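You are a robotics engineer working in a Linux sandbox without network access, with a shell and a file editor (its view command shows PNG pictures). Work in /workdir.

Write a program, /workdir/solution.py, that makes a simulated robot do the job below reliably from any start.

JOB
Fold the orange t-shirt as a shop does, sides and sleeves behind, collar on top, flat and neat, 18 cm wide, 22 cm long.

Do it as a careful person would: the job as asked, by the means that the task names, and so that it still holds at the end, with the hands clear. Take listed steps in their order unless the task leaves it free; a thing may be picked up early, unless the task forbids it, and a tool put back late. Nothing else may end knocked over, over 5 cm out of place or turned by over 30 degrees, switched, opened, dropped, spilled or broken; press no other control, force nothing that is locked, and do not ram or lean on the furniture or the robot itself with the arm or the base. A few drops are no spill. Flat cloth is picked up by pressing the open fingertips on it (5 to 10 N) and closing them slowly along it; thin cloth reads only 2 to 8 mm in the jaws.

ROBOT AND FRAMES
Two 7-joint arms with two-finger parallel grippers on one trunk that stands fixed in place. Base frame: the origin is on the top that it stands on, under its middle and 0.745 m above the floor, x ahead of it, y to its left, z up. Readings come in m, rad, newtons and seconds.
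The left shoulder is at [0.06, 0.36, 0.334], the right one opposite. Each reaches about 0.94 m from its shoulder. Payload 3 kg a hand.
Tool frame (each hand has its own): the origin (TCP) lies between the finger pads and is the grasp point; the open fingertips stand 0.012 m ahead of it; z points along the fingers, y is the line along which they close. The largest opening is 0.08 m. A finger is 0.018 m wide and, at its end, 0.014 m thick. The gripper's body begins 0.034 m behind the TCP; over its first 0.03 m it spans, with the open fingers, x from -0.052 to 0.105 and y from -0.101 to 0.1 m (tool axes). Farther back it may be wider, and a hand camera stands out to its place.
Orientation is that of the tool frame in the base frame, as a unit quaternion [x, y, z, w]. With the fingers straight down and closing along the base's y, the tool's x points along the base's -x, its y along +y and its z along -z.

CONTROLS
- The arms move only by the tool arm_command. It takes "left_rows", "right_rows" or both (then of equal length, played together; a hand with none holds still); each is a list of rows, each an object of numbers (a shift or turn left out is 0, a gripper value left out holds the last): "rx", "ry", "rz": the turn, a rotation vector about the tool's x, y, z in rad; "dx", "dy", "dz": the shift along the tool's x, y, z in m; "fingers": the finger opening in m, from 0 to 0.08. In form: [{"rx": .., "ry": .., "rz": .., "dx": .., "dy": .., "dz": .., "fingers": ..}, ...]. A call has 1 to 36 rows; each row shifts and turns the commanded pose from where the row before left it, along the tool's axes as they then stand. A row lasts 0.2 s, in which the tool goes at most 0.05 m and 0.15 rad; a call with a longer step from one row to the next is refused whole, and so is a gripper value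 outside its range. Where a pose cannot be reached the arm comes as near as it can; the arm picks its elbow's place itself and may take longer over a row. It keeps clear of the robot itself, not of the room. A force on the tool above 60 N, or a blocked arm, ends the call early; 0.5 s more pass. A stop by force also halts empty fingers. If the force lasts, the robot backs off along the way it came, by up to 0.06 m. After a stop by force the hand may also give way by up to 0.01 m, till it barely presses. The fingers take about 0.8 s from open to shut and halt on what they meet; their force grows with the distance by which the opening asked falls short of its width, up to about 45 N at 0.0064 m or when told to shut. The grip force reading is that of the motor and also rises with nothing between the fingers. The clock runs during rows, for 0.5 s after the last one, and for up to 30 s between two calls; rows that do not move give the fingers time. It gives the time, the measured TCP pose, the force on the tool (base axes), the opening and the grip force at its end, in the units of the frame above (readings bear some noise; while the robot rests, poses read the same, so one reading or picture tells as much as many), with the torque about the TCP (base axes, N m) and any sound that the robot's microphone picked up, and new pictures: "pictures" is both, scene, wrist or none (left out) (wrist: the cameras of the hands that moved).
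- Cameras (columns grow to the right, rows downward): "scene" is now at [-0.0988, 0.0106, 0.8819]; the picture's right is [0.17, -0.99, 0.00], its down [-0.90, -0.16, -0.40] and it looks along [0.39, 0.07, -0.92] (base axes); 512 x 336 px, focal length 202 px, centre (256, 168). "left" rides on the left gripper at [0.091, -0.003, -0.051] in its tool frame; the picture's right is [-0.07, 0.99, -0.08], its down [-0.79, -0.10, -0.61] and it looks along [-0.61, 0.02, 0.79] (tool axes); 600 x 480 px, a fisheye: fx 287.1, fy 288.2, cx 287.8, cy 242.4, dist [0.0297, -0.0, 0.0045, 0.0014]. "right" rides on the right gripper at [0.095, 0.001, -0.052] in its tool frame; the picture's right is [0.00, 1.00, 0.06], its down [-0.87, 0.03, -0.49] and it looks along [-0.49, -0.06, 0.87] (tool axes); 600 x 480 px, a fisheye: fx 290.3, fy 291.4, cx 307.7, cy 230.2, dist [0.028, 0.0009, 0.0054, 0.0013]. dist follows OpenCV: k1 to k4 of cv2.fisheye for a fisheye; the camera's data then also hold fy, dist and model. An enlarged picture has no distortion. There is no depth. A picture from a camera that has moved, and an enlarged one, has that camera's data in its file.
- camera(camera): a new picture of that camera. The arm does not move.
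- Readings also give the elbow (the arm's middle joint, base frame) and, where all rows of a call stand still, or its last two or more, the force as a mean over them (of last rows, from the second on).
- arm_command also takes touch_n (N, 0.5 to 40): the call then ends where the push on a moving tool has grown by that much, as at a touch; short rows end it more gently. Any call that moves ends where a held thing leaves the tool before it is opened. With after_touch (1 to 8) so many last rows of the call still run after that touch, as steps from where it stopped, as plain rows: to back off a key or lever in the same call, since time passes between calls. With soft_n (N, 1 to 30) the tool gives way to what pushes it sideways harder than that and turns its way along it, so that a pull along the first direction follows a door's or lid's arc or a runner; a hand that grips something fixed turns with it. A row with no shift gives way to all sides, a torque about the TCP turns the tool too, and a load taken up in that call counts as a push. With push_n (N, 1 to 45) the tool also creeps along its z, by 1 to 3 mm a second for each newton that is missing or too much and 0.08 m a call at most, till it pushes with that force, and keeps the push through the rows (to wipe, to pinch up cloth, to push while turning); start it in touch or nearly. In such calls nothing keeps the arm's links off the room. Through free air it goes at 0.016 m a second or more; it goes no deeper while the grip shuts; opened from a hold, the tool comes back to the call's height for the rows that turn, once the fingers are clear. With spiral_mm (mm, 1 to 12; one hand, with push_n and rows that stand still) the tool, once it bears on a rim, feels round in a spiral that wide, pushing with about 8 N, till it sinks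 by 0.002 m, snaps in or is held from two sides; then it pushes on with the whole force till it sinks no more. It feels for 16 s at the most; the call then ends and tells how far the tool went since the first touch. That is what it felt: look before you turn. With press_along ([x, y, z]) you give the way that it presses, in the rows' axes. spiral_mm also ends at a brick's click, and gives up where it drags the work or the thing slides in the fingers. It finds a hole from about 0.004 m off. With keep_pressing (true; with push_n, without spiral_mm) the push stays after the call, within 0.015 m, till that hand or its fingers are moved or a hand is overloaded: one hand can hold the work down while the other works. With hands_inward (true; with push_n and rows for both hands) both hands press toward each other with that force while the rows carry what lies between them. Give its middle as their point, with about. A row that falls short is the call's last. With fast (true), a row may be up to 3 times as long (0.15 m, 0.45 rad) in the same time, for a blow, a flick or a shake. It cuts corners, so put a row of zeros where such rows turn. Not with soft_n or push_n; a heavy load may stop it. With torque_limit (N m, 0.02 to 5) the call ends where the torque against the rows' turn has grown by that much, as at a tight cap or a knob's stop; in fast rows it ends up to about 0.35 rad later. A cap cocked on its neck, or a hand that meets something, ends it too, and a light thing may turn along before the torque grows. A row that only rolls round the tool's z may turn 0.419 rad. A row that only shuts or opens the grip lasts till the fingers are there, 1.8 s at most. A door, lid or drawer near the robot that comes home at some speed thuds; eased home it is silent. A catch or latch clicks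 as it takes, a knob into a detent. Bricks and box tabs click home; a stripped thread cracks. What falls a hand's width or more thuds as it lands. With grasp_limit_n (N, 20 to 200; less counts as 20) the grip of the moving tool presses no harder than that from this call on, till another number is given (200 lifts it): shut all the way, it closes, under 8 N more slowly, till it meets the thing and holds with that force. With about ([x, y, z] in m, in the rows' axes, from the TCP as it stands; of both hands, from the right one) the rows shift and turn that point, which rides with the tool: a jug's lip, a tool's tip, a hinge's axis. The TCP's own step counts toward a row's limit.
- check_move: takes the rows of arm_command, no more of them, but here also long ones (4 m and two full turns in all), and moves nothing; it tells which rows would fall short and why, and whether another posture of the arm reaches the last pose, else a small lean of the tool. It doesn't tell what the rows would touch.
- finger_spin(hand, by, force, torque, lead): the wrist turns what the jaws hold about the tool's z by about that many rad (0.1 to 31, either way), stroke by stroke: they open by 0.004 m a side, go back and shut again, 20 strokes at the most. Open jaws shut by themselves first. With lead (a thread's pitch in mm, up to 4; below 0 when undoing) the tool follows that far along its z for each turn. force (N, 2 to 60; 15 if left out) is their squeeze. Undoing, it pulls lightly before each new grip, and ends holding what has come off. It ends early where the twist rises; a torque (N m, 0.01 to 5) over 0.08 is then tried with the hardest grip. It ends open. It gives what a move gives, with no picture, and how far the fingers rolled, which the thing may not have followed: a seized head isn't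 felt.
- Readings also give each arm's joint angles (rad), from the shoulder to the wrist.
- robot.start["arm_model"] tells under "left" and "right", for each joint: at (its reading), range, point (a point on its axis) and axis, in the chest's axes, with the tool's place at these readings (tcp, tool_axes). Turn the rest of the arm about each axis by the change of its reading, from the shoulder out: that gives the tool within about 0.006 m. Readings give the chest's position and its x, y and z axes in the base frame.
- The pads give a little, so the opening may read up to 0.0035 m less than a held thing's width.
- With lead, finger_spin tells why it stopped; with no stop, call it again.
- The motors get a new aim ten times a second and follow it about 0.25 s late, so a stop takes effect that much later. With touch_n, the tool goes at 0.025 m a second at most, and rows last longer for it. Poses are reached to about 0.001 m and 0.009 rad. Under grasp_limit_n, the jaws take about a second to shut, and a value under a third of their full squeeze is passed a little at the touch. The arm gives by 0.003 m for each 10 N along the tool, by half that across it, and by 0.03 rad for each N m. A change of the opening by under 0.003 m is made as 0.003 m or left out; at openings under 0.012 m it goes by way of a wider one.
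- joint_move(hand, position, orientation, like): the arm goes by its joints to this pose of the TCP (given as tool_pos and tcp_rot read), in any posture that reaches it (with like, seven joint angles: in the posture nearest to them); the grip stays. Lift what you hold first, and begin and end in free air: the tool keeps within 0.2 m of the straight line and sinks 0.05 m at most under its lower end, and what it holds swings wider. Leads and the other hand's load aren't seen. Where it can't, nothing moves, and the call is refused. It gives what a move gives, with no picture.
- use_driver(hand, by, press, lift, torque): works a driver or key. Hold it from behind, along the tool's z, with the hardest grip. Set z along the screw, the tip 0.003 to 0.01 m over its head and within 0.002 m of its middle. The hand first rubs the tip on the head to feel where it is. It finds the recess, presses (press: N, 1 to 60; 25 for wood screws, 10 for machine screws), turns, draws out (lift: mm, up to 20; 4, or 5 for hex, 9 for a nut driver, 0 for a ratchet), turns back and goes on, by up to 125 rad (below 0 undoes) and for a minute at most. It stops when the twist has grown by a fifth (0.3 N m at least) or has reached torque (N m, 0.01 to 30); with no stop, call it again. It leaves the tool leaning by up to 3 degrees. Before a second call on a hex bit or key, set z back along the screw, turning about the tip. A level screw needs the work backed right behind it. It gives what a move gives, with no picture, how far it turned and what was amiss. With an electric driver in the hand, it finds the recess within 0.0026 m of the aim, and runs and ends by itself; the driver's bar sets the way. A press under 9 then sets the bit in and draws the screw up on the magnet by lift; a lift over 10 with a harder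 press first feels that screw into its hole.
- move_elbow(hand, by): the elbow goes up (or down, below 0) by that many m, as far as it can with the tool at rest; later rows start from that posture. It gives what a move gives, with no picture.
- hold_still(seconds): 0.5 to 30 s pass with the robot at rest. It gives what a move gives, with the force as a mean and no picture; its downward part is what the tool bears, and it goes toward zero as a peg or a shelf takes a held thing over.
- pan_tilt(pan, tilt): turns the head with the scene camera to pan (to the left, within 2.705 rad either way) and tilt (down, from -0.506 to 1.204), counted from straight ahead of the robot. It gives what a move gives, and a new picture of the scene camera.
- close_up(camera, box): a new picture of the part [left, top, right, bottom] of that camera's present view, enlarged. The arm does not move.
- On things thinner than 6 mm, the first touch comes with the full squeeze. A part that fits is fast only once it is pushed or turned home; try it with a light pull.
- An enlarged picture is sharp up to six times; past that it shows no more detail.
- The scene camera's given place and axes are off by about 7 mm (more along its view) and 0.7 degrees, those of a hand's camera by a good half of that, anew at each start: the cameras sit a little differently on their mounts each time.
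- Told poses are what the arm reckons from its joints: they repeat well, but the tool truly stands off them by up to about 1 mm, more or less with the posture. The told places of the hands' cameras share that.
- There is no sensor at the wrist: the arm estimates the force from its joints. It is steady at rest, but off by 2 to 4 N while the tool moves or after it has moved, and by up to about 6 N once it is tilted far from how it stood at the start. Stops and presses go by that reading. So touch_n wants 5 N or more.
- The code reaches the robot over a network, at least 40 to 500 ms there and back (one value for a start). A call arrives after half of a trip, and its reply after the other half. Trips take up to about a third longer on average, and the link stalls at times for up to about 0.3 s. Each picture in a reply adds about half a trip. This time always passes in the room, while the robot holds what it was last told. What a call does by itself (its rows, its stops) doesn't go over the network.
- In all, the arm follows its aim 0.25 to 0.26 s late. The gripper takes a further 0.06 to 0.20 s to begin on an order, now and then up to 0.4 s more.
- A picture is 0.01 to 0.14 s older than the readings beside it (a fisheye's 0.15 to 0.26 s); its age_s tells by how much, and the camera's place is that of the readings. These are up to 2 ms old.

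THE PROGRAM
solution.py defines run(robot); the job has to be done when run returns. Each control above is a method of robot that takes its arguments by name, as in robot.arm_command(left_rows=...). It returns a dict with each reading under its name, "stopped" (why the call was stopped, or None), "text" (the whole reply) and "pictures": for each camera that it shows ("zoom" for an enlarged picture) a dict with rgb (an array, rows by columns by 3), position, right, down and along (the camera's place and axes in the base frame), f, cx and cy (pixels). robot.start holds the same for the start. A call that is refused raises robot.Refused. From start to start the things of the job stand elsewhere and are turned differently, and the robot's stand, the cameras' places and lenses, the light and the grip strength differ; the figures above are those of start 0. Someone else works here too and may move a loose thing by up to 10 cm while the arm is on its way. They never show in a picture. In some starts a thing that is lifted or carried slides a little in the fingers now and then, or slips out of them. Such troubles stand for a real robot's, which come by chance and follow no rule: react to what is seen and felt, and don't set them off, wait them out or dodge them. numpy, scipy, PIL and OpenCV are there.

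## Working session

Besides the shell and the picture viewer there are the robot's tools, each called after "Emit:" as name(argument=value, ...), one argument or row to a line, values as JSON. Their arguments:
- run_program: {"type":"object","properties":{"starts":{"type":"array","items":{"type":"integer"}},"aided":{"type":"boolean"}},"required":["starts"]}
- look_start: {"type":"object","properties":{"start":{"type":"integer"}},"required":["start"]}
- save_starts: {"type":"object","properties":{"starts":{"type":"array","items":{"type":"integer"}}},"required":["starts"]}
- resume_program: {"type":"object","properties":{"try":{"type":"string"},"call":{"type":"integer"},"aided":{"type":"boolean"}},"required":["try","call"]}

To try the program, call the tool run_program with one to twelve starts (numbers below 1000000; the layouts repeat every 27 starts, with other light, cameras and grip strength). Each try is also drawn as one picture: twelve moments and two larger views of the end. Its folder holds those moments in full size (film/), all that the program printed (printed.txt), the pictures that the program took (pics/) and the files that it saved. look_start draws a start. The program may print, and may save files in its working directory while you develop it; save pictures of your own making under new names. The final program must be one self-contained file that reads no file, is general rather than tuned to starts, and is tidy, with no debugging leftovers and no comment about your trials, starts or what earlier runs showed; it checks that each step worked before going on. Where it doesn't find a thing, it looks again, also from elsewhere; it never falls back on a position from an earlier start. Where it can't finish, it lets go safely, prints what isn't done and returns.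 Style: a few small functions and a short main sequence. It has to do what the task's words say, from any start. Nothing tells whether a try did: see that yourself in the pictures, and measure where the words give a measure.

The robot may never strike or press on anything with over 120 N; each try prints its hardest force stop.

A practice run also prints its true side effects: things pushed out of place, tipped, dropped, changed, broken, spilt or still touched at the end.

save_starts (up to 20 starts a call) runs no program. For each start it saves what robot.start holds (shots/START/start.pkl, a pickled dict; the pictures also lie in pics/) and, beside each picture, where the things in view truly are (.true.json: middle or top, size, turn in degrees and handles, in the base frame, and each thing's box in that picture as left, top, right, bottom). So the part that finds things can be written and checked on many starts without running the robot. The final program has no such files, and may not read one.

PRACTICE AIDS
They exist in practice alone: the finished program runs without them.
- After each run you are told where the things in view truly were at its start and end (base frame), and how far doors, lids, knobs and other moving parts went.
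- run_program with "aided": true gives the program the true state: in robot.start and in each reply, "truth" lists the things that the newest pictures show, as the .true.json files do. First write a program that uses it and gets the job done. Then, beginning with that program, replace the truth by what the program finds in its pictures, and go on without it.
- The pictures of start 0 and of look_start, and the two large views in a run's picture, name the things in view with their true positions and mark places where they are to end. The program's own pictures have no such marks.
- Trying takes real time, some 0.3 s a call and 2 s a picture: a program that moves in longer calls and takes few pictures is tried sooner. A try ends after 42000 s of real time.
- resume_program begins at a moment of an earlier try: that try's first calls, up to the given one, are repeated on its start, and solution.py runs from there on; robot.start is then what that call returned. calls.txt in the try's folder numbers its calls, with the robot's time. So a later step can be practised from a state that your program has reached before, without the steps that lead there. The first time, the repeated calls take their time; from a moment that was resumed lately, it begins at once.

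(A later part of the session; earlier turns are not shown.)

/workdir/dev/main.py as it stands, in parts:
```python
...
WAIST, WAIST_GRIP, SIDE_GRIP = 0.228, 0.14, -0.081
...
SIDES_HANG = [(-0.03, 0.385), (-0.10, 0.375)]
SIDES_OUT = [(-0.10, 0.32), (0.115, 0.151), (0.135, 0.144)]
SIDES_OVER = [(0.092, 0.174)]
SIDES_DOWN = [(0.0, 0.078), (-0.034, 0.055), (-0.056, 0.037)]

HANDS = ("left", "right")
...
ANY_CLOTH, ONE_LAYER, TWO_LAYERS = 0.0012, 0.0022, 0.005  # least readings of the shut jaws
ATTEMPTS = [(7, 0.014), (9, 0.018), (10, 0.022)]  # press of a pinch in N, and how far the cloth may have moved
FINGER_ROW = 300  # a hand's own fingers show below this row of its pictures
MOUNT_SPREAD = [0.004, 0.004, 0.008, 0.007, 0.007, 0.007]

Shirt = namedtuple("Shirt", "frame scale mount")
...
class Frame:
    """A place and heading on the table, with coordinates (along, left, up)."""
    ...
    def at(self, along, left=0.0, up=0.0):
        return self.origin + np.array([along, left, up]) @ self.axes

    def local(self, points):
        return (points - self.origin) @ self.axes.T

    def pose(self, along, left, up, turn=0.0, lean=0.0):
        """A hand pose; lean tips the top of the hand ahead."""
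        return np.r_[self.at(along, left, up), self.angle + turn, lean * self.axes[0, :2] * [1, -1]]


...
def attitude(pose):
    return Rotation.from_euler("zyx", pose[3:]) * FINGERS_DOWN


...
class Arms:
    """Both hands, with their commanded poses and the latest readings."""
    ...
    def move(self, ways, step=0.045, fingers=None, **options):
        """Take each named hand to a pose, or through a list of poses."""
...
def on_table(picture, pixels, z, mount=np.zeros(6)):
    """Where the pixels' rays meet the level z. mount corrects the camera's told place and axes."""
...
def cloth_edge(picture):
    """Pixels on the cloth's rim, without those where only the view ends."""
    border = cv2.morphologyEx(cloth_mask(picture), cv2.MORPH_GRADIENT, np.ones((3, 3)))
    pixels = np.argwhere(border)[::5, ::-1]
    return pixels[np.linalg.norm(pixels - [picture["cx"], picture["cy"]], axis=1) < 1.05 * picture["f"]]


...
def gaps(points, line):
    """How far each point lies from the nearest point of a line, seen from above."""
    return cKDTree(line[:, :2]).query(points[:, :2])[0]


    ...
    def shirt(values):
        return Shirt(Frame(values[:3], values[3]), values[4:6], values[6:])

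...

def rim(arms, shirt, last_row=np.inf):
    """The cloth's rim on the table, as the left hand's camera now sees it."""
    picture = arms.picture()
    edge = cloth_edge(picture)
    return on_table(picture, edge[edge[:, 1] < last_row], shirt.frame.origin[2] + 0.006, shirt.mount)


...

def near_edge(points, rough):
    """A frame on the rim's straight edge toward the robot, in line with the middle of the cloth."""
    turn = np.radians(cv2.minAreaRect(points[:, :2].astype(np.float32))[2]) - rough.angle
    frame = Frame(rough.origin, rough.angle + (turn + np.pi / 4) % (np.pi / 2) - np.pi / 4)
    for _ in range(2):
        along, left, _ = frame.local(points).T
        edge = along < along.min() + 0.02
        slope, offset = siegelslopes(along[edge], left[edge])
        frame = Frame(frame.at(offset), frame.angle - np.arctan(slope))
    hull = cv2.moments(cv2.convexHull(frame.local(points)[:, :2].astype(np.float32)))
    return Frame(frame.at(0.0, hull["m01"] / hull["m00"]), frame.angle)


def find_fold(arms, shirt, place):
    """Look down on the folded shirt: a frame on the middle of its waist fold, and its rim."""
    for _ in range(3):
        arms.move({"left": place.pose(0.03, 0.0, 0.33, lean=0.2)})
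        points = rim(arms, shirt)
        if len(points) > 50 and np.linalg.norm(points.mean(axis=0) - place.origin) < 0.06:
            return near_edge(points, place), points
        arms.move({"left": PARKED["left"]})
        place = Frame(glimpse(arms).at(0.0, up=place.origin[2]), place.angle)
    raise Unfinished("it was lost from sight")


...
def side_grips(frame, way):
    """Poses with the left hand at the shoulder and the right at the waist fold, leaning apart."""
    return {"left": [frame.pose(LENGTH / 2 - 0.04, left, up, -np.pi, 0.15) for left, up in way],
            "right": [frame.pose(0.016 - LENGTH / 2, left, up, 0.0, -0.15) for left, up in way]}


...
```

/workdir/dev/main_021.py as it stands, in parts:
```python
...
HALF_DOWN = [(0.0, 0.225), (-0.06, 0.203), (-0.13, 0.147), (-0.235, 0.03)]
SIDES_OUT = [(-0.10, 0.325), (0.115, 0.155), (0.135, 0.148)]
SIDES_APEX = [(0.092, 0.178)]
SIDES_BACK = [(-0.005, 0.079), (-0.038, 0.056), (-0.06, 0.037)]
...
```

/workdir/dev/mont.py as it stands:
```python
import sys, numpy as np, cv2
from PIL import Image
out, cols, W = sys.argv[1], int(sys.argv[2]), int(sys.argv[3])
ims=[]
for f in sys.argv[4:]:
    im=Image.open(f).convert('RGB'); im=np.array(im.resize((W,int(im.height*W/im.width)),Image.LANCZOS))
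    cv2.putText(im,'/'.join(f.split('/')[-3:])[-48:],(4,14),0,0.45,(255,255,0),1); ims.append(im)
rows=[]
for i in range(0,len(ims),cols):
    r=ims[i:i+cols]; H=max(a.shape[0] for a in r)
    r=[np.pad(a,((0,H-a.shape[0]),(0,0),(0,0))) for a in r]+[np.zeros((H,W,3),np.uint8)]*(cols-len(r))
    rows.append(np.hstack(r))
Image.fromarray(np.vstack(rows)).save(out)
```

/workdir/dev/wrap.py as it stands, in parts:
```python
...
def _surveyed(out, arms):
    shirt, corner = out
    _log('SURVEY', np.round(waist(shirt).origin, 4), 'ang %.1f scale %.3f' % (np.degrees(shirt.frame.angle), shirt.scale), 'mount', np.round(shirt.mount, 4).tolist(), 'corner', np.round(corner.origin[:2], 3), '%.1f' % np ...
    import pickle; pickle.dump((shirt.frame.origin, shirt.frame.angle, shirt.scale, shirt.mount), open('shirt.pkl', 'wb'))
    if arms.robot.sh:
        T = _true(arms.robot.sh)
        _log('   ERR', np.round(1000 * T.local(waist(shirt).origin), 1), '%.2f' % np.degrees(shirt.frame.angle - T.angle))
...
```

```bash
cd /workdir && python - <<'EOF'
s=open('dev/main.py').read()
def rep(a,b):
    global s
    assert s.count(a)==1,(a,s.count(a)); s=s.replace(a,b)
rep("FINGER_ROW = 300  # a hand's own fingers show below this row of its pictures\n","")
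rep("MOUNT_SPREAD = [0.004, 0.004, 0.008, 0.007, 0.007, 0.007]\n","RIM_HEIGHT = 0.011  # of folded cloth above the table\nMOUNT_SPREAD = [0.004, 0.004, 0.008, 0.007, 0.007, 0.007]\n")
rep("[(7, 0.014), (9, 0.018), (10, 0.022)]","[(7, 0.014), (9, 0.02), (10, 0.028)]")
a=s.index("def rim(arms"); b=s.index("def near_edge")
s=s[:a]+'''def rim(arms, shirt, z):
    """The cloth's rim at the level z, as the left hand's camera now sees it."""
    picture = arms.picture()
    return on_table(picture, cloth_edge(picture), z, shirt.mount)


def lies_still(arms, shirt, earlier_rim, slack):
    """Whether the cloth under the hovering hands is where it was seen, as far as no finger can hide it."""
    points, hand = rim(arms, shirt, earlier_rim[0, 2]), arms.pose["left"]
    points = points[attitude(hand).inv().apply(points - hand[:3])[:, 0] > -0.08]
    return len(points) > 50 and np.percentile(gaps(points, earlier_rim), 80) < slack


'''+s[b:]
rep("points = rim(arms, shirt)\n","points = rim(arms, shirt, place.origin[2] + RIM_HEIGHT)\n")
rep("(0.115, 0.151), (0.135, 0.144)]","(0.115, 0.155), (0.135, 0.148)]")
rep("[(0.092, 0.174)]","[(0.092, 0.178)]")
rep("[(0.0, 0.078), (-0.034, 0.055), (-0.056, 0.037)]","[(-0.002, 0.079), (-0.035, 0.056), (-0.057, 0.037)]")
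open('dev/main.py','w').write(s)
w=open('dev/wrap.py').read().replace("shirt.frame.angle), shirt.scale), 'mount'","shirt.frame.angle), shirt.scale[0]), 'mount'"); open('dev/wrap.py','w').write(w)
EOF
cat dev/main.py dev/wrap.py > solution.py; python -c "
import solution as s, numpy as np
print(s.attitude(np.zeros(6)).inv().apply(np.zeros((0,3))).shape)"
```

```text
(0, 3)
```

Emit:
run_program(
  starts=[261750,803313,397473,240394,386827,12045,12619,298603,143482,11664,9429,8107],
  aided=true,
)

```text
start 261750: the program ran to its end; ended at 184 s after 74 calls; force stops 0; side effects: none; picture: runs/025_start261750/film.png
truly, at the start (base frame, m): orange t-shirt middle [0.423, 0.177, -0.002], its own corners (two of the hem, then the upper outer ends) [[0.2, 0.356, -0.003], [0.182, 0.023, -0.002], [0.523, -0.081, -0.002], [0.551, 0.423, -0.002]], the middle of its top edge [0.625, 0.166, -0.003], 100% lying open; waybill printer middle [0.467, -0.172, 0.051], turned -136.0 degrees; orange plug middle [0.336, -0.187, 0.001], turned -46.0 degrees; white plug middle [0.248, -0.139, 0.001], turned 31.0 degrees
truly, at the end (base frame, m): orange t-shirt middle [0.442, 0.15, 0.006], its own corners (two of the hem, then the upper outer ends) [[0.524, 0.197, -0.003], [0.539, 0.203, -0.002], [0.427, 0.209, 0.004], [0.489, 0.112, -0.004]], the middle of its top edge [0.538, 0.208, 0.007], 27% lying open; waybill printer middle [0.467, -0.172, 0.051], turned -136.0 degrees; desk scanner middle [0.512, -0.323, 0.078], turned -84.0 degrees; orange plug middle [0.336, -0.187, 0.001], turned -46.0 degrees; black plug middle [0.316, -0.411, 0.002], turned 6.0 degrees; white plug middle [0.248, -0.139, 0.001], turned 31.0 degrees
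The folded shirt is 18.3 cm wide and 23.3 cm long.
The folded shirt is 18.3 cm wide and 23.1 cm long.

start 803313: the program ran to its end; ended at 192 s after 74 calls; force stops 0; side effects: none; picture: runs/025_start803313/film.png
truly, at the start (base frame, m): orange t-shirt middle [0.394, 0.066, 0.001], its own corners (two of the hem, then the upper outer ends) [[0.15, 0.214, 0.0], [0.175, -0.118, 0.001], [0.527, -0.177, 0.001], [0.489, 0.326, 0.001]], the middle of its top edge [0.596, 0.081, 0.0], 100% lying open; waybill printer middle [0.408, -0.274, 0.054], turned -95.0 degrees
truly, at the end (base frame, m): orange t-shirt middle [0.444, 0.057, 0.01], its own corners (two of the hem, then the upper outer ends) [[0.532, 0.082, 0.0], [0.551, 0.099, 0.0], [0.438, 0.11, 0.008], [0.475, 0.003, 0.0]], the middle of its top edge [0.548, 0.09, 0.012], 25% lying open; waybill printer middle [0.408, -0.274, 0.054], turned -95.0 degrees; desk scanner middle [0.407, -0.431, 0.082], turned -87.0 degrees; orange plug middle [0.306, -0.218, 0.004], turned -58.0 degrees; white plug middle [0.212, -0.297, 0.004], turned -1.0 degrees; black plug middle [0.211, -0.505, 0.005], turned -7.0 degrees
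The folded shirt is 17.9 cm wide and 22.3 cm long.
The folded shirt is 17.7 cm wide and 22.5 cm long.

start 397473: the program ran to its end; ended at 190 s after 74 calls; force stops 0; side effects: none; picture: runs/025_start397473/film.png
truly, at the start (base frame, m): orange t-shirt middle [0.463, 0.179, -0.002], its own corners (two of the hem, then the upper outer ends) [[0.21, 0.311, -0.003], [0.258, -0.019, -0.002], [0.613, -0.054, -0.002], [0.54, 0.446, -0.002]], the middle of its top edge [0.664, 0.209, -0.003], 100% lying open; waybill printer middle [0.462, -0.135, 0.051], turned -52.0 degrees
truly, at the end (base frame, m): orange t-shirt middle [0.436, 0.179, 0.01], its own corners (two of the hem, then the upper outer ends) [[0.522, 0.226, -0.003], [0.529, 0.243, 0.001], [0.422, 0.223, 0.011], [0.443, 0.141, -0.003]], the middle of its top edge [0.522, 0.24, 0.01], 24% lying open; desk scanner middle [0.497, -0.283, 0.079], turned -63.0 degrees; waybill printer middle [0.462, -0.135, 0.051], turned -52.0 degrees; orange plug middle [0.348, -0.169, 0.001], turned 35.0 degrees; black plug middle [0.317, -0.392, 0.002], turned 6.0 degrees; white plug middle [0.256, -0.128, 0.001], turned -40.0 degrees; booking computer middle [0.51, -0.492, 0.028], turned -84.0 degrees
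The folded shirt is 17.6 cm wide and 22.2 cm long.
The folded shirt is 17.5 cm wide and 22.3 cm long.

start 240394: the program ran to its end; ended at 158 s after 61 calls; force stops 0; side effects: none; picture: runs/025_start240394/film.png
truly, at the start (base frame, m): orange t-shirt middle [0.377, 0.114, -0.004], its own corners (two of the hem, then the upper outer ends) [[0.124, 0.245, -0.005], [0.173, -0.084, -0.004], [0.528, -0.118, -0.004], [0.453, 0.381, -0.004]], the middle of its top edge [0.578, 0.144, -0.005], 100% lying open; waybill printer middle [0.364, -0.288, 0.049], turned -94.0 degrees
truly, at the end (base frame, m): orange t-shirt middle [0.406, 0.062, 0.005], its own corners (two of the hem, then the upper outer ends) [[0.492, 0.104, -0.005], [0.509, 0.094, -0.004], [0.414, 0.12, 0.003], [0.442, 0.028, -0.005]], the middle of its top edge [0.511, 0.104, 0.005], 28% lying open; waybill printer middle [0.364, -0.288, 0.049], turned -94.0 degrees; desk scanner middle [0.347, -0.443, 0.077], turned -87.0 degrees; orange plug middle [0.265, -0.24, -0.001], turned -35.0 degrees; white plug middle [0.143, -0.268, -0.001], turned -29.0 degrees
The folded shirt is 19.1 cm wide and 23.2 cm long.
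The folded shirt is 19.1 cm wide and 23.1 cm long.

start 386827: the program ran to its end; ended at 166 s after 61 calls; force stops 0; side effects: none; picture: runs/025_start386827/film.png
truly, at the start (base frame, m): orange t-shirt middle [0.387, 0.089, -0.004], its own corners (two of the hem, then the upper outer ends) [[0.147, 0.243, -0.004], [0.164, -0.09, -0.004], [0.514, -0.157, -0.003], [0.488, 0.347, -0.003]], the middle of its top edge [0.589, 0.1, -0.004], 100% lying open; waybill printer middle [0.379, -0.302, 0.05], turned -94.0 degrees; orange plug middle [0.237, -0.302, 0.0], turned 54.0 degrees; desk scanner middle [0.359, -0.44, 0.077], turned -93.0 degrees
truly, at the end (base frame, m): orange t-shirt middle [0.423, 0.061, 0.006], its own corners (two of the hem, then the upper outer ends) [[0.512, 0.094, -0.004], [0.518, 0.086, -0.004], [0.419, 0.112, 0.003], [0.459, 0.014, -0.005]], the middle of its top edge [0.521, 0.102, 0.007], 27% lying open; waybill printer middle [0.379, -0.302, 0.05], turned -94.0 degrees; desk scanner middle [0.359, -0.44, 0.077], turned -93.0 degrees; orange plug middle [0.237, -0.302, 0.0], turned 54.0 degrees; white plug middle [0.158, -0.311, 0.0], turned 16.0 degrees
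The folded shirt is 18.2 cm wide and 22.9 cm long.
The folded shirt is 18.1 cm wide and 22.8 cm long.

start 12045: the program ran to its end; ended at 196 s after 74 calls; force stops 0; side effects: none; picture: runs/025_start12045/film.png
truly, at the start (base frame, m): orange t-shirt middle [0.368, 0.086, -0.004], its own corners (two of the hem, then the upper outer ends) [[0.129, 0.242, -0.005], [0.144, -0.09, -0.004], [0.493, -0.161, -0.004], [0.471, 0.343, -0.004]], the middle of its top edge [0.571, 0.095, -0.005], 100% lying open; waybill printer middle [0.406, -0.273, 0.049], turned -125.0 degrees
truly, at the end (base frame, m): orange t-shirt middle [0.453, 0.053, 0.009], its own corners (two of the hem, then the upper outer ends) [[0.561, 0.074, -0.005], [0.563, 0.1, 0.001], [0.444, 0.094, 0.006], [0.468, 0.022, -0.006]], the middle of its top edge [0.548, 0.095, 0.014], 24% lying open; waybill printer middle [0.406, -0.273, 0.049], turned -125.0 degrees; desk scanner middle [0.433, -0.433, 0.076], turned -95.0 degrees; orange plug middle [0.244, -0.242, -0.001], turned 3.0 degrees; white plug middle [0.136, -0.271, -0.001], turned -53.0 degrees; black plug middle [0.225, -0.482, 0.0], turned -5.0 degrees
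The folded shirt is 17.3 cm wide and 23.0 cm long.
The folded shirt is 17.5 cm wide and 22.8 cm long.

start 12619: the program ran to its end; ended at 200 s after 74 calls; force stops 0; side effects: none; picture: runs/025_start12619/film.png
truly, at the start (base frame, m): orange t-shirt middle [0.332, 0.059, -0.005], its own corners (two of the hem, then the upper outer ends) [[0.101, 0.227, -0.006], [0.099, -0.106, -0.005], [0.444, -0.195, -0.005], [0.448, 0.31, -0.005]], the middle of its top edge [0.534, 0.057, -0.006], 100% lying open; waybill printer middle [0.401, -0.293, 0.048], turned -81.0 degrees; orange plug middle [0.293, -0.279, -0.002], turned -29.0 degrees; desk scanner middle [0.392, -0.451, 0.075], turned -107.0 degrees; white plug middle [0.193, -0.29, -0.002], turned -52.0 degrees
truly, at the end (base frame, m): orange t-shirt middle [0.446, 0.06, 0.005], its own corners (two of the hem, then the upper outer ends) [[0.531, 0.093, -0.006], [0.549, 0.097, -0.006], [0.45, 0.114, 0.004], [0.471, 0.017, -0.007]], the middle of its top edge [0.549, 0.106, 0.004], 27% lying open; waybill printer middle [0.401, -0.293, 0.048], turned -81.0 degrees; desk scanner middle [0.392, -0.451, 0.075], turned -107.0 degrees; orange plug middle [0.293, -0.279, -0.002], turned -29.0 degrees; white plug middle [0.193, -0.29, -0.002], turned -52.0 degrees
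The folded shirt is 18.9 cm wide and 23.6 cm long.
The folded shirt is 19.0 cm wide and 23.4 cm long.

start 298603: the program ran to its end; ended at 191 s after 74 calls; force stops 0; side effects: none; picture: runs/025_start298603/film.png
truly, at the start (base frame, m): orange t-shirt middle [0.332, 0.058, -0.005], its own corners (two of the hem, then the upper outer ends) [[0.101, 0.226, -0.006], [0.099, -0.106, -0.005], [0.444, -0.195, -0.005], [0.448, 0.31, -0.005]], the middle of its top edge [0.534, 0.057, -0.006], 100% lying open; waybill printer middle [0.401, -0.293, 0.048], turned -81.0 degrees; orange plug middle [0.292, -0.279, -0.002], turned -29.0 degrees; desk scanner middle [0.392, -0.451, 0.075], turned -107.0 degrees; white plug middle [0.193, -0.29, -0.002], turned -52.0 degrees
truly, at the end (base frame, m): orange t-shirt middle [0.451, 0.062, 0.004], its own corners (two of the hem, then the upper outer ends) [[0.536, 0.092, -0.006], [0.552, 0.092, -0.006], [0.461, 0.114, 0.002], [0.491, 0.022, -0.007]], the middle of its top edge [0.554, 0.112, 0.003], 28% lying open; waybill printer middle [0.401, -0.293, 0.048], turned -81.0 degrees; orange plug middle [0.292, -0.279, -0.002], turned -29.0 degrees; desk scanner middle [0.392, -0.451, 0.075], turned -107.0 degrees; white plug middle [0.193, -0.29, -0.002], turned -52.0 degrees
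The folded shirt is 19.2 cm wide and 23.7 cm long.
The folded shirt is 19.0 cm wide and 23.7 cm long.

start 143482: the program ran to its end; ended at 190 s after 74 calls; force stops 0; side effects: none; picture: runs/025_start143482/film.png
truly, at the start (base frame, m): orange t-shirt middle [0.388, 0.071, -0.005], its own corners (two of the hem, then the upper outer ends) [[0.186, 0.272, -0.006], [0.132, -0.056, -0.005], [0.46, -0.197, -0.005], [0.542, 0.301, -0.005]], the middle of its top edge [0.588, 0.038, -0.006], 100% lying open; waybill printer middle [0.45, -0.298, 0.048], turned -97.0 degrees; orange plug middle [0.321, -0.2, -0.002], turned 48.0 degrees
truly, at the end (base frame, m): orange t-shirt middle [0.449, 0.063, 0.004], its own corners (two of the hem, then the upper outer ends) [[0.549, 0.094, -0.006], [0.567, 0.087, -0.006], [0.442, 0.111, 0.002], [0.492, 0.018, -0.007]], the middle of its top edge [0.547, 0.1, 0.01], 28% lying open; waybill printer middle [0.45, -0.298, 0.048], turned -97.0 degrees; desk scanner middle [0.433, -0.437, 0.075], turned -97.0 degrees; orange plug middle [0.321, -0.2, -0.002], turned 48.0 degrees; white plug middle [0.168, -0.288, -0.002], turned -17.0 degrees; black plug middle [0.223, -0.481, -0.001], turned -7.0 degrees
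The folded shirt is 19.0 cm wide and 22.9 cm long.
The folded shirt is 19.1 cm wide and 22.8 cm long.

start 11664: the program ran to its end; ended at 180 s after 74 calls; force stops 0; side effects: none; picture: runs/025_start11664/film.png
truly, at the start (base frame, m): orange t-shirt middle [0.301, 0.108, -0.003], its own corners (two of the hem, then the upper outer ends) [[0.046, 0.237, -0.003], [0.097, -0.092, -0.003], [0.452, -0.124, -0.002], [0.376, 0.374, -0.002]], the middle of its top edge [0.501, 0.138, -0.003], 100% lying open; waybill printer middle [0.389, -0.246, 0.051], turned -96.0 degrees
truly, at the end (base frame, m): orange t-shirt middle [0.397, 0.068, 0.006], its own corners (two of the hem, then the upper outer ends) [[0.483, 0.105, -0.003], [0.512, 0.114, -0.003], [0.388, 0.12, 0.004], [0.434, 0.03, -0.004]], the middle of its top edge [0.489, 0.123, 0.007], 28% lying open; waybill printer middle [0.389, -0.246, 0.051], turned -96.0 degrees; desk scanner middle [0.408, -0.396, 0.078], turned -86.0 degrees; orange plug middle [0.271, -0.283, 0.001], turned -53.0 degrees; white plug middle [0.212, -0.261, 0.001], turned 14.0 degrees; black plug middle [0.21, -0.477, 0.002], turned 4.0 degrees
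The folded shirt is 19.4 cm wide and 22.8 cm long.
The folded shirt is 19.5 cm wide and 23.0 cm long.

start 9429: the program ran to its end; ended at 212 s after 74 calls; force stops 0; side effects: none; picture: runs/025_start9429/film.png
truly, at the start (base frame, m): orange t-shirt middle [0.463, 0.179, -0.002], its own corners (two of the hem, then the upper outer ends) [[0.21, 0.311, -0.003], [0.258, -0.019, -0.002], [0.613, -0.054, -0.002], [0.54, 0.446, -0.002]], the middle of its top edge [0.664, 0.209, -0.003], 100% lying open; waybill printer middle [0.462, -0.135, 0.051], turned -52.0 degrees; desk scanner middle [0.497, -0.283, 0.079], turned -63.0 degrees
truly, at the end (base frame, m): orange t-shirt middle [0.438, 0.184, 0.007], its own corners (two of the hem, then the upper outer ends) [[0.521, 0.232, -0.003], [0.527, 0.238, 0.0], [0.432, 0.235, 0.005], [0.48, 0.135, -0.003]], the middle of its top edge [0.522, 0.254, 0.011], 25% lying open; desk scanner middle [0.497, -0.283, 0.079], turned -63.0 degrees; waybill printer middle [0.462, -0.135, 0.051], turned -52.0 degrees; orange plug middle [0.348, -0.169, 0.001], turned 35.0 degrees; black plug middle [0.317, -0.392, 0.002], turned 6.0 degrees; white plug middle [0.256, -0.128, 0.001], turned -40.0 degrees; booking computer middle [0.51, -0.492, 0.028], turned -84.0 degrees
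The folded shirt is 17.7 cm wide and 23.1 cm long.
The folded shirt is 18.1 cm wide and 23.1 cm long.

start 8107: the program ran to its end; ended at 171 s after 61 calls; force stops 0; side effects: none; picture: runs/025_start8107/film.png
truly, at the start (base frame, m): orange t-shirt middle [0.425, 0.107, -0.007], its own corners (two of the hem, then the upper outer ends) [[0.23, 0.315, -0.007], [0.165, -0.011, -0.007], [0.487, -0.163, -0.006], [0.586, 0.332, -0.006]], the middle of its top edge [0.623, 0.067, -0.007], 100% lying open; waybill printer middle [0.424, -0.276, 0.046], turned -91.0 degrees; orange plug middle [0.278, -0.218, -0.004], turned 18.0 degrees; desk scanner middle [0.376, -0.446, 0.074], turned -84.0 degrees
truly, at the end (base frame, m): orange t-shirt middle [0.451, 0.058, 0.003], its own corners (two of the hem, then the upper outer ends) [[0.536, 0.085, -0.007], [0.551, 0.066, -0.008], [0.455, 0.107, 0.001], [0.485, 0.01, -0.008]], the middle of its top edge [0.548, 0.101, 0.005], 26% lying open; waybill printer middle [0.424, -0.276, 0.046], turned -91.0 degrees; desk scanner middle [0.376, -0.446, 0.074], turned -84.0 degrees; orange plug middle [0.278, -0.218, -0.004], turned 18.0 degrees; white plug middle [0.179, -0.337, -0.004], turned 50.0 degrees; black plug middle [0.215, -0.511, -0.003], turned -3.0 degrees
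The folded shirt is 18.3 cm wide and 23.0 cm long.
The folded shirt is 18.4 cm wide and 22.9 cm long.
```

```bash
cd /workdir && OMP_NUM_THREADS=1 python dev/acc.py 025; OMP_NUM_THREADS=1 python dev/rect2.py 025; grep -h '^STILL' runs/025_start*/log.txt | awk '{$1="";printf "%s;", $0}'; echo; for r in runs/025_start*; do echo ${r#*start} $(grep -m1 -A1 MEASURE $r/log.txt | sed 's/MEASURE.*lo/lo/; s/corners.*top/top/' | tr '\n' ' '); done
```

```text
                    W    L Wmed Lmed  top rimz  out neck hemL hemR  alL  alR  slv  out apex  end
025_start11664    194  229  186  213   26   10   -2   -6  -12  -20  -15   14    0  -14  -17  -18
025_start12045    175  227  161  211   52   12   -1   -6  -25   -2    3   16  -10   -7   -8  -42
025_start12619    190  233  183  221   31   16    0    1   -5   -8  -22   -4   -5   -3   -5   -5
025_start143482   191  227  184  216   27   11   -0   -2   -6  -20   -0   14   13    1   -3  -12
025_start240394   193  233  187  212   27   13   -0   -2    7   -8  -18   -6   10    5    4   -1
025_start261750   185  233  178  207   26   12   -1   -5   -1   -5  -18   -2    9   -2   -3  -12
025_start298603   189  235  184  223   29   13    0    5  -11  -18  -24  -10    9    5    1  -11
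025_start386827   181  228  177  209   30   10   -0   -8   -3  -13  -12  -10    4    2   -0  -13
025_start397473   174  222  164  205   48    9   -1   -4  -11   -2   -9    7  -22   -3   -2  -26
025_start803313   177  225  172  204   31   10   -2   -5   -2    7  -18    6    1   -4   -4  -17
025_start8107     183  228  177  202   35   10   -1   -2  -10  -33  -17  -11    3   -1   -1  -19
025_start9429     180  230  172  209   31    8    0    7  -17  -16  -13   -5   -2   -3   -4  -18
  mean            184  229  177  211   33   11   -1   -2   -8  -11  -14    1    1   -2   -4  -16 
 True 811 [ 2.8 5.6 28.2 97. ]; True 514 [ 3.8 17.9 20.8 27.1]; True 847 [ 2.6 4.2 18.3 96. ]; True 697 [ 3.4 16. 20.4 32.3]; True 821 [ 4.4 8.4 35.6 99.1]; True 723 [ 4.1 11.1 20. 32.2]; True 823 [ 3.1 5.6 42. 103.8]; True 611 [ 3.5 20.1 24.4 43.7]; True 809 [ 4.8 9.9 60. 113.2]; True 763 [ 5.3 13.8 17.8 25. ]; True 827 [ 4.5 7.9 43.2 103. ]; True 715 [ 4.4 11.8 16.8 27.8]; True 853 [ 3.4 6.6 50.6 100.9]; True 556 [ 4.7 15.2 23.5 30.9]; True 773 [ 3. 6.6 44.4 103.5]; True 619 [ 5.2 12.4 17.7 25. ]; True 843 [ 3. 5.6 47.3 101.2]; True 641 [ 3.4 11.1 21.6 27.8]; True 782 [ 3.4 6.5 37.4 99.1]; True 684 [ 3.9 11.5 15. 21. ]; True 806 [ 3.4 6.3 33.5 93.6]; True 554 [ 3.6 18.6 23.1 38.2]; True 768 [ 3.2 5.4 27. 97.2]; True 606 [ 3.1 10.5 16.9 23. ];
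11664 lo [ -7. -236.] hi [223. 236.] rel [-124. -0.] -0.2 LOCAL own [[205, 170, 3], [217, -152, 3], [74, -195, 2], [92, 198, 2]] neck [201, -3, 8] top 29
12045 lo [ -7. -234.] hi [227. 234.] rel [-120. 1.] 0.5 LOCAL own [[210, 168, 3], [220, -157, 3], [76, -193, 2], [99, 194, 2]] neck [203, -7, 8] top 28
12619 lo [ -7. -228.] hi [225. 229.] rel [-119. 3.] -1.7 LOCAL own [[199, 167, 2], [204, -162, 2], [96, -187, 1], [87, 195, 1]] neck [207, 3, 8] top 30
143482 lo [ -6. -249.] hi [225. 249.] rel [-120. -3.] 0.5 LOCAL own [[180, 164, 3], [218, -151, 3], [74, -204, 2], [99, 210, 2]] neck [202, -1, 8] top 37
240394 lo [ -6. -231.] hi [222. 231.] rel [-122. 1.] -0.5 LOCAL own [[203, 162, 3], [203, -165, 3], [92, -196, 2], [93, 189, 3]] neck [210, 0, 8] top 29
261750 lo [ -6. -227.] hi [225. 223.] rel [-125. 1.] -1.1 LOCAL own [[202, 167, 3], [209, -158, 3], [84, -185, 2], [93, 189, 2]] neck [208, -4, 9] top 28
298603 lo [ -2. -229.] hi [236. 229.] rel [-123. -1.] -0.2 LOCAL own [[206, 165, 3], [207, -163, 3], [102, -192, 2], [97, 190, 2]] neck [217, 1, 9] top 28
386827 lo [ -7. -222.] hi [221. 224.] rel [-122. 2.] -0.7 LOCAL own [[190, 167, 3], [188, -155, 3], [88, -175, 2], [94, 172, 2]] neck [203, -3, 12] top 28
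397473 lo [ -7. -212.] hi [219. 223.] rel [-125. 1.] 0.1 LOCAL own [[198, 165, 3], [209, -157, 3], [78, -190, 3], [95, 181, 3]] neck [202, -8, 9] top 34
803313 lo [ -5. -210.] hi [218. 218.] rel [-119. 2.] -0.7 LOCAL own [[206, 162, 3], [208, -164, 3], [79, -184, 3], [97, 176, 3]] neck [202, -8, 9] top 30
8107 lo [ -8. -211.] hi [222. 210.] rel [-120. 6.] -0.1 LOCAL own [[192, 163, 2], [184, -113, 2], [95, -178, 2], [89, 173, 2]] neck [205, -3, 8] top 33
9429 lo [ -7. -220.] hi [222. 220.] rel [-125. 1.] -0.6 LOCAL own [[198, 164, 3], [203, -159, 3], [90, -168, 3], [93, 174, 3]] neck [209, 0, 7] top 29
```

View /workdir/dev/m1.png

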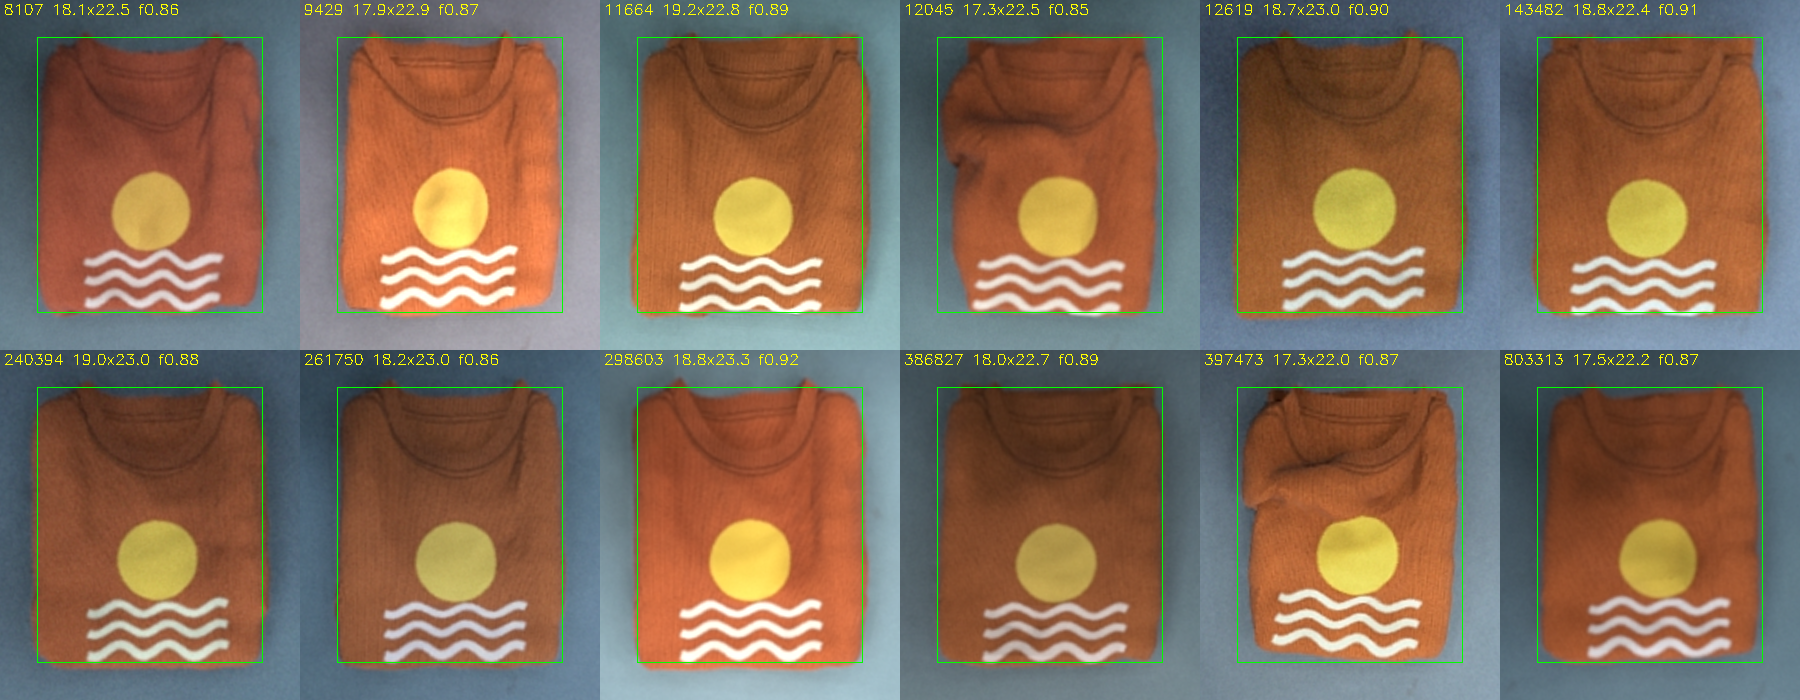

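```bash
cd /workdir && cp dev/main.py dev/main_025.py; ls dev; for s in 397473 12045; do grep -n 'SURVEY\|SPOT\|MEASURE\|take_side\|fold_sides' runs/025_start$s/log.txt | grep -v 'touch\|swing\|park' | cut -c1-200; grep -A1 'carry/fold_sides' runs/025_start$s/log.txt | grep own | cut -c1-170; done; python dev/mont.py dev/m2.png 4 420 runs/025_start397473/{mid,final}.png runs/025_start12045/{mid,final}.png runs/025_start397473/measure{1,2}.png runs/025_start12045/measure{1,2}.png
```

```text
acc.py
e1.py
e2.py
e3.py
e4.py
e5.py
e6.py
e7.py
e8.py
fit2.py
fk.py
k1.py
lib.py
lib0.py
m.png
m1.png
m2.png
m3.png
main.py
main_021.py
main_022.py
main_023.py
main_024.py
main_025.py
main_sidesfirst.py
mid.pkl
midl.py
midt.py
mont.py
mont0.png
mont1.png
mont2.png
per.py
rect.py
rect2.py
sm.py
sm2.py
still.pkl
still.py
still2.py
still3.py
still4.py
t1.py
t10.py
t11.py
t12.py
t2.py
t3.py
t4.py
t5.py
t6.py
t7.py
t8.py
t9.py
top.py
tr.py
v1.py
v2.py
v3.py
wrap.py
9:SURVEY [0.4578 0.179  0.0038] ang 8.4 scale 0.997 mount [-0.0015, -0.0016, -0.0019, -0.0007, -0.0042, 0.0022] corner [ 0.743 -0.011] 6.3 shift [0.   0.07]
24:SURVEY [0.4594 0.2464 0.0046] ang 9.0 scale 0.983 mount [-0.0003, -0.0014, -0.0014, -0.0005, -0.0027, -0.0062] corner [ 0.746 -0.004] 7.1 shift [0. 0.]
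36:SPOT [ 0.5763  0.262  -0.0059] ang 7.1
49:#40 find_fold/take_side t=100.2 real=609  l [0.4765, 0.2507, 0.3232] F[-2.1, -1.8, 1.0] w0.0649 | r [0.3328, -0.2703, 0.3604] F[-1.2, 0.1, 1.5] w0.0649
51:MEASURE [ 0.323  0.232 -0.006] ang 7.1 lo [  -7. -212.] hi [219. 223.] rel [-125.    1.] 0.1
54:#43 take_side t=107.9 real=615  l [0.5123, 0.1736, 0.234] F[-2.4, -2.0, 0.5] w0.0649 | r [0.35, 0.153, 0.2352] F[-0.8, -0.7, -0.3] w0.0649
55:#44 take_side t=109.6 real=616  l [0.5118, 0.1735, 0.1142] F[-1.0, -0.5, 2.5] w0.0649 | r [0.3493, 0.1539, 0.1154] F[-1.1, 0.1, -0.6] w0.0649
58:#46 to_height/pinch/take_side t=112.0 real=619  l [0.5123, 0.1736, 0.0389] F[-0.3, -1.9, 0.3] w0.0649 | r [0.3489, 0.1534, 0.0401] F[-0.4, -0.7, 2.0] w0.0649
61:#49 pinch/take_side t=126.4 real=849  l [0.5126, 0.1739, 0.0132] F[-2.5, -1.4, 6.9] w0.0071 | r [0.3494, 0.1544, 0.0131] F[-1.0, 0.0, 7.3] w0.0075
63:SPOT [ 0.4439  0.2003 -0.0028] ang 35.7
64:#50 carry/fold_sides t=130.4 real=918  l [0.5035, 0.2345, 0.2913] F[-0.4, -2.0, 1.2] w0.0068 | r [0.3426, 0.2127, 0.2926] F[-1.1, 0.1, -1.7] w0.0075
66:#51 carry/fold_sides t=133.6 real=969  l [0.5575, 0.1591, 0.3699] F[-1.0, 0.4, 1.6] w0.0068 | r [0.4279, 0.0629, 0.3701] F[-1.2, -0.4, 0.7] w0.0071
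68:#52 carry/fold_sides t=138.1 real=1054  l [0.4215, 0.3502, 0.1425] F[-0.2, -0.7, 2.2] w0.0068 | r [0.287, 0.2552, 0.1455] F[-1.2, -0.8, 0.5] w0.0071
70:#53 carry/fold_sides t=139.9 real=1089  l [0.4467, 0.3153, 0.1727] F[0.1, -1.9, 1.9] w0.0068 | r [0.3128, 0.2203, 0.1761] F[-1.7, 0.5, 0.7] w0.0071
72:#54 carry/fold_sides t=143.0 real=1151  l [0.5337, 0.1941, 0.0314] F[-0.5, -0.9, 1.8] w0.0068 | r [0.3997, 0.0992, 0.0334] F[-0.5, 0.1, 0.7] w0.0071
74:#55 release/fold_sides t=148.8 real=1254  l [0.5337, 0.1942, 0.0314] F[0.0, -0.6, 1.8] w0.0279 | r [0.3996, 0.0993, 0.0333] F[-0.7, -0.2, 0.6] w0.0282
76:#56 release/fold_sides t=150.6 real=1291  l [0.539, 0.1855, 0.0822] F[-1.5, -2.2, 0.7] w0.0279 | r [0.4054, 0.0914, 0.0838] F[-1.9, -0.3, 0.6] w0.0282
83:MEASURE [ 0.362  0.124 -0.003] ang 35.9 lo [-10. -86.] hi [213.  90.] rel [-111.  -14.] 0.2
94:MEASURE [ 0.359  0.125 -0.003] ang 35.2 lo [ -9. -86.] hi [214.  91.] rel [-113.  -12.] -0.5
     own [[0.519, 0.226, 0.055], [0.531, 0.225, 0.223], [0.437, 0.199, 0.14], [0.415, 0.278, 0.007]] neck [0.523, 0.247, 0.232] top 0.306 corners [[0.524, 0.255, 0.184], 
     own [[0.573, 0.165, 0.133], [0.584, 0.166, 0.3], [0.517, 0.096, 0.218], [0.456, 0.149, 0.085]] neck [0.566, 0.181, 0.311] top 0.384 corners [[0.563, 0.191, 0.261], [
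     own [[0.507, 0.242, -0.003], [0.451, 0.352, 0.073], [0.401, 0.255, 0.014], [0.422, 0.164, -0.003]] neck [0.435, 0.364, 0.082] top 0.158 corners [[0.437, 0.371, 0.12]
     own [[0.507, 0.243, -0.003], [0.473, 0.321, 0.102], [0.404, 0.249, 0.023], [0.422, 0.165, -0.003]] neck [0.455, 0.336, 0.112] top 0.189 corners [[0.451, 0.34, 0.061]
     own [[0.525, 0.226, -0.003], [0.533, 0.242, 0.001], [0.424, 0.223, 0.011], [0.444, 0.142, -0.004]] neck [0.525, 0.24, 0.01] top 0.047 corners [[0.486, 0.3, -0.001], 
9:SURVEY [0.3628 0.0865 0.0028] ang 2.6 scale 0.997 mount [0.0028, -0.001, -0.0014, -0.0036, 0.0017, 0.0049] corner [ 0.711 -0.217] -5.3 shift [0.    0.018]
25:SURVEY [0.3638 0.1035 0.0032] ang 3.0 scale 0.990 mount [0.0031, -0.0008, -0.0006, -0.0029, 0.0034, -0.001] corner [ 0.712 -0.218] -4.8 shift [0. 0.]
37:SPOT [ 0.6006  0.0775 -0.0078] ang -4.8
50:#40 find_fold/take_side t=105.0 real=617  l [0.5008, 0.0849, 0.3204] F[-0.2, 0.7, -1.2] w0.0651 | r [0.3298, -0.2686, 0.3604] F[-1.2, -1.4, 0.9] w0.0648
52:MEASURE [ 0.351  0.099 -0.008] ang -4.3 lo [  -7. -234.] hi [227. 234.] rel [-120.    1.] 0.5
55:#43 take_side t=113.9 real=624  l [0.525, 0.0052, 0.2324] F[1.6, 0.2, -0.7] w0.0651 | r [0.3616, 0.018, 0.2323] F[-0.6, -1.8, -0.1] w0.0648
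56:#44 take_side t=115.8 real=625  l [0.5241, 0.0048, 0.1117] F[0.9, 0.8, 2.3] w0.0651 | r [0.361, 0.0176, 0.1119] F[-1.8, -1.2, 1.0] w0.0648
59:#46 to_height/pinch/take_side t=118.5 real=628  l [0.5252, 0.0051, 0.0374] F[1.5, 0.1, 0.6] w0.0651 | r [0.3612, 0.0181, 0.0372] F[-1.4, 0.0, 3.1] w0.0648
62:#49 pinch/take_side t=133.2 real=840  l [0.5257, 0.0047, 0.0108] F[-0.1, 1.9, 6.1] w0.0063 | r [0.362, 0.0188, 0.0121] F[1.6, -2.1, 7.0] w0.0074
64:SPOT [ 0.46    0.07   -0.0046] ang 23.8
65:#50 carry/fold_sides t=137.3 real=925  l [0.5274, 0.0665, 0.2893] F[1.2, 0.4, 0.0] w0.0059 | r [0.3665, 0.0774, 0.2897] F[-0.3, -0.7, 0.4] w0.0070
67:#51 carry/fold_sides t=140.8 real=979  l [0.5648, 0.0058, 0.3697] F[0.1, 1.0, 1.3] w0.0059 | r [0.4156, -0.0607, 0.368] F[-0.5, -0.5, 0.5] w0.0070
69:#52 carry/fold_sides t=145.4 real=1055  l [0.4703, 0.2214, 0.1431] F[-0.6, -1.3, -0.5] w0.0059 | r [0.3192, 0.1544, 0.1411] F[-1.0, -1.0, 0.8] w0.0070
71:#53 carry/fold_sides t=147.3 real=1096  l [0.4873, 0.1813, 0.1734] F[2.0, 1.1, -2.1] w0.0059 | r [0.3371, 0.1153, 0.1712] F[-0.4, 1.0, -0.3] w0.0070
73:#54 carry/fold_sides t=150.6 real=1157  l [0.5478, 0.0454, 0.0317] F[1.1, 0.8, -0.8] w0.0059 | r [0.3966, -0.0207, 0.0294] F[0.6, 0.4, 1.6] w0.0070
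75:#55 release/fold_sides t=152.1 real=1187  l [0.5478, 0.0455, 0.0318] F[1.3, 0.6, 0.7] w0.0281 | r [0.3965, -0.0207, 0.0293] F[0.2, -0.1, 1.4] w0.0281
77:#56 release/fold_sides t=154.0 real=1212  l [0.5524, 0.0356, 0.0821] F[1.4, -1.1, -2.6] w0.0281 | r [0.4012, -0.0306, 0.0795] F[-0.1, -0.8, 0.8] w0.0281
84:MEASURE [ 0.369  0.023 -0.005] ang 20.9 lo [ -6. -86.] hi [222.  94.] rel [-103.   -6.] -2.9
96:MEASURE [ 0.368  0.022 -0.005] ang 20.5 lo [-11. -88.] hi [223.  94.] rel [-104.   -6.] -3.4
     own [[0.547, 0.032, 0.049], [0.564, 0.053, 0.222], [0.448, 0.039, 0.136], [0.457, 0.135, 0.002]] neck [0.55, 0.07, 0.23] top 0.303 corners [[0.367, 0.124, 0.077], [0
     own [[0.6, -0.017, 0.13], [0.603, 0.012, 0.302], [0.508, -0.054, 0.215], [0.472, 0.026, 0.079]] neck [0.583, 0.021, 0.311] top 0.381 corners [[0.585, 0.036, 0.266], 
     own [[0.549, 0.102, 0.011], [0.511, 0.221, 0.077], [0.429, 0.122, 0.015], [0.457, 0.042, -0.006]] neck [0.49, 0.231, 0.084] top 0.154 corners [[0.506, 0.241, 0.125],
     own [[0.549, 0.101, 0.006], [0.526, 0.185, 0.106], [0.431, 0.121, 0.023], [0.457, 0.044, -0.006]] neck [0.505, 0.197, 0.114] top 0.184 corners [[0.523, 0.2, 0.155], 
     own [[0.564, 0.07, -0.005], [0.567, 0.094, 0.0], [0.447, 0.093, 0.007], [0.468, 0.022, -0.006]] neck [0.553, 0.089, 0.013] top 0.048 corners [[0.536, 0.162, 0.006], 
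```

View /workdir/dev/m2.png

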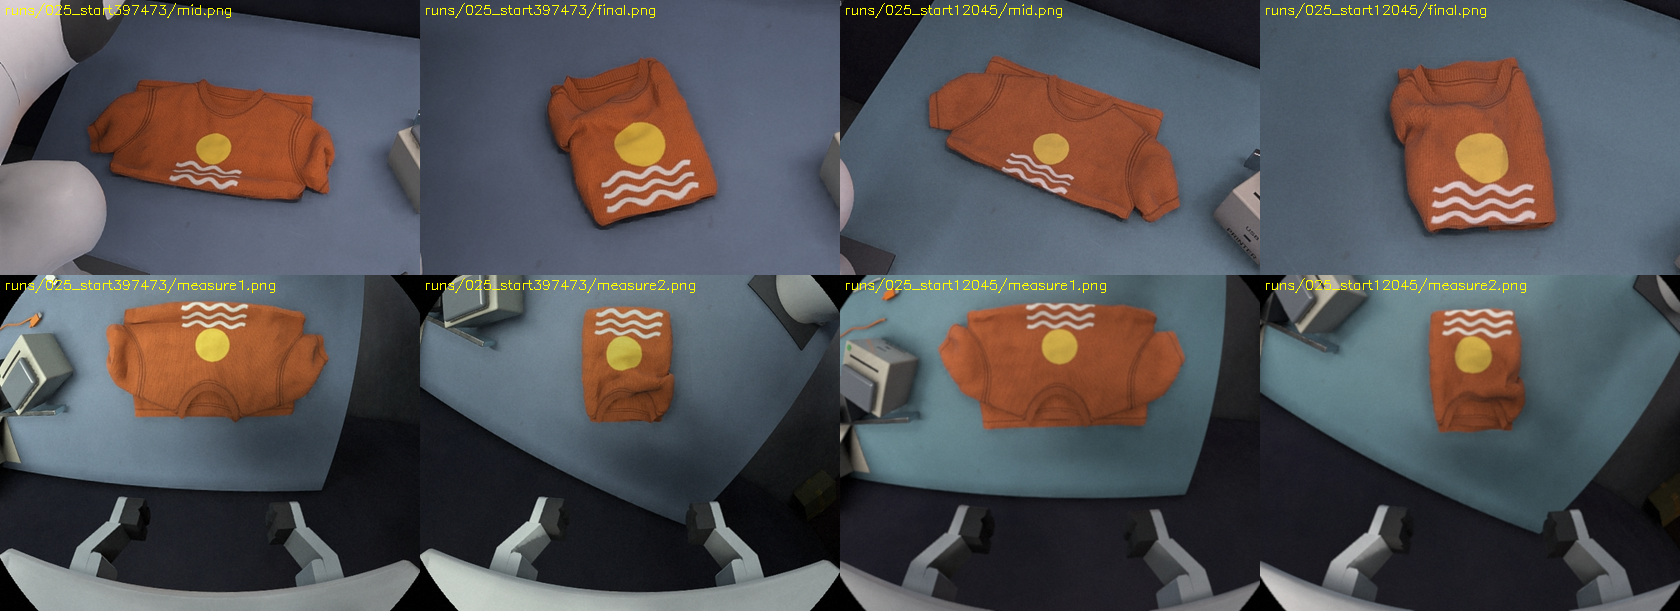

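```bash
cd /workdir && cat > dev/r1.py <<'EOF'

def run(robot):
    arms = Arms(robot)
    place = Frame(Frame([0.323, 0.232, -0.0059], np.radians(7.1)).at(0.11), np.radians(7.1)); spot = Frame([0.4439, 0.2003, -0.0028], np.radians(35.7))
    if arms.pose['left'][3] > 0: arms.pose['left'][3] -= 2 * np.pi
    k = [0]
    def go(frame, way):
        arms.move(side_grips(frame, way), step=0.021, pictures='wrist'); k[0] += 1; r = arms.reading
        cv2.imwrite('s%d.png' % k[0], np.vstack([r['pictures'][h]['rgb'][..., ::-1] for h in HANDS]))
        t = next((t for t in r.get('truth') or [] if 'shirt' in t['name']), None)
        if t: print(k[0], way[-1], np.round(1000 * frame.local(np.array(t['own_corners'] + [t['neck']]))).astype(int).tolist(), t['top_z'])
    go(place, [(SIDE_GRIP, 0.08), (-0.02, 0.3)]); go(spot, SIDES_HANG)
    go(spot, [(-0.10, 0.32), (0.0, 0.243)]); go(spot, SIDES_OUT[1:]); go(spot, SIDES_OVER)
    go(spot, [(0.045, 0.128)]); go(spot, SIDES_DOWN[:1]); go(spot, SIDES_DOWN[1:])
EOF
cat dev/main.py dev/r1.py > solution.py; sed -n 47,51p runs/025_start397473/calls.txt
```

```text
47 114.6 s arm_command
48 117.5 s arm_command
49 126.4 s arm_command
50 130.4 s arm_command
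51 133.6 s arm_command
```

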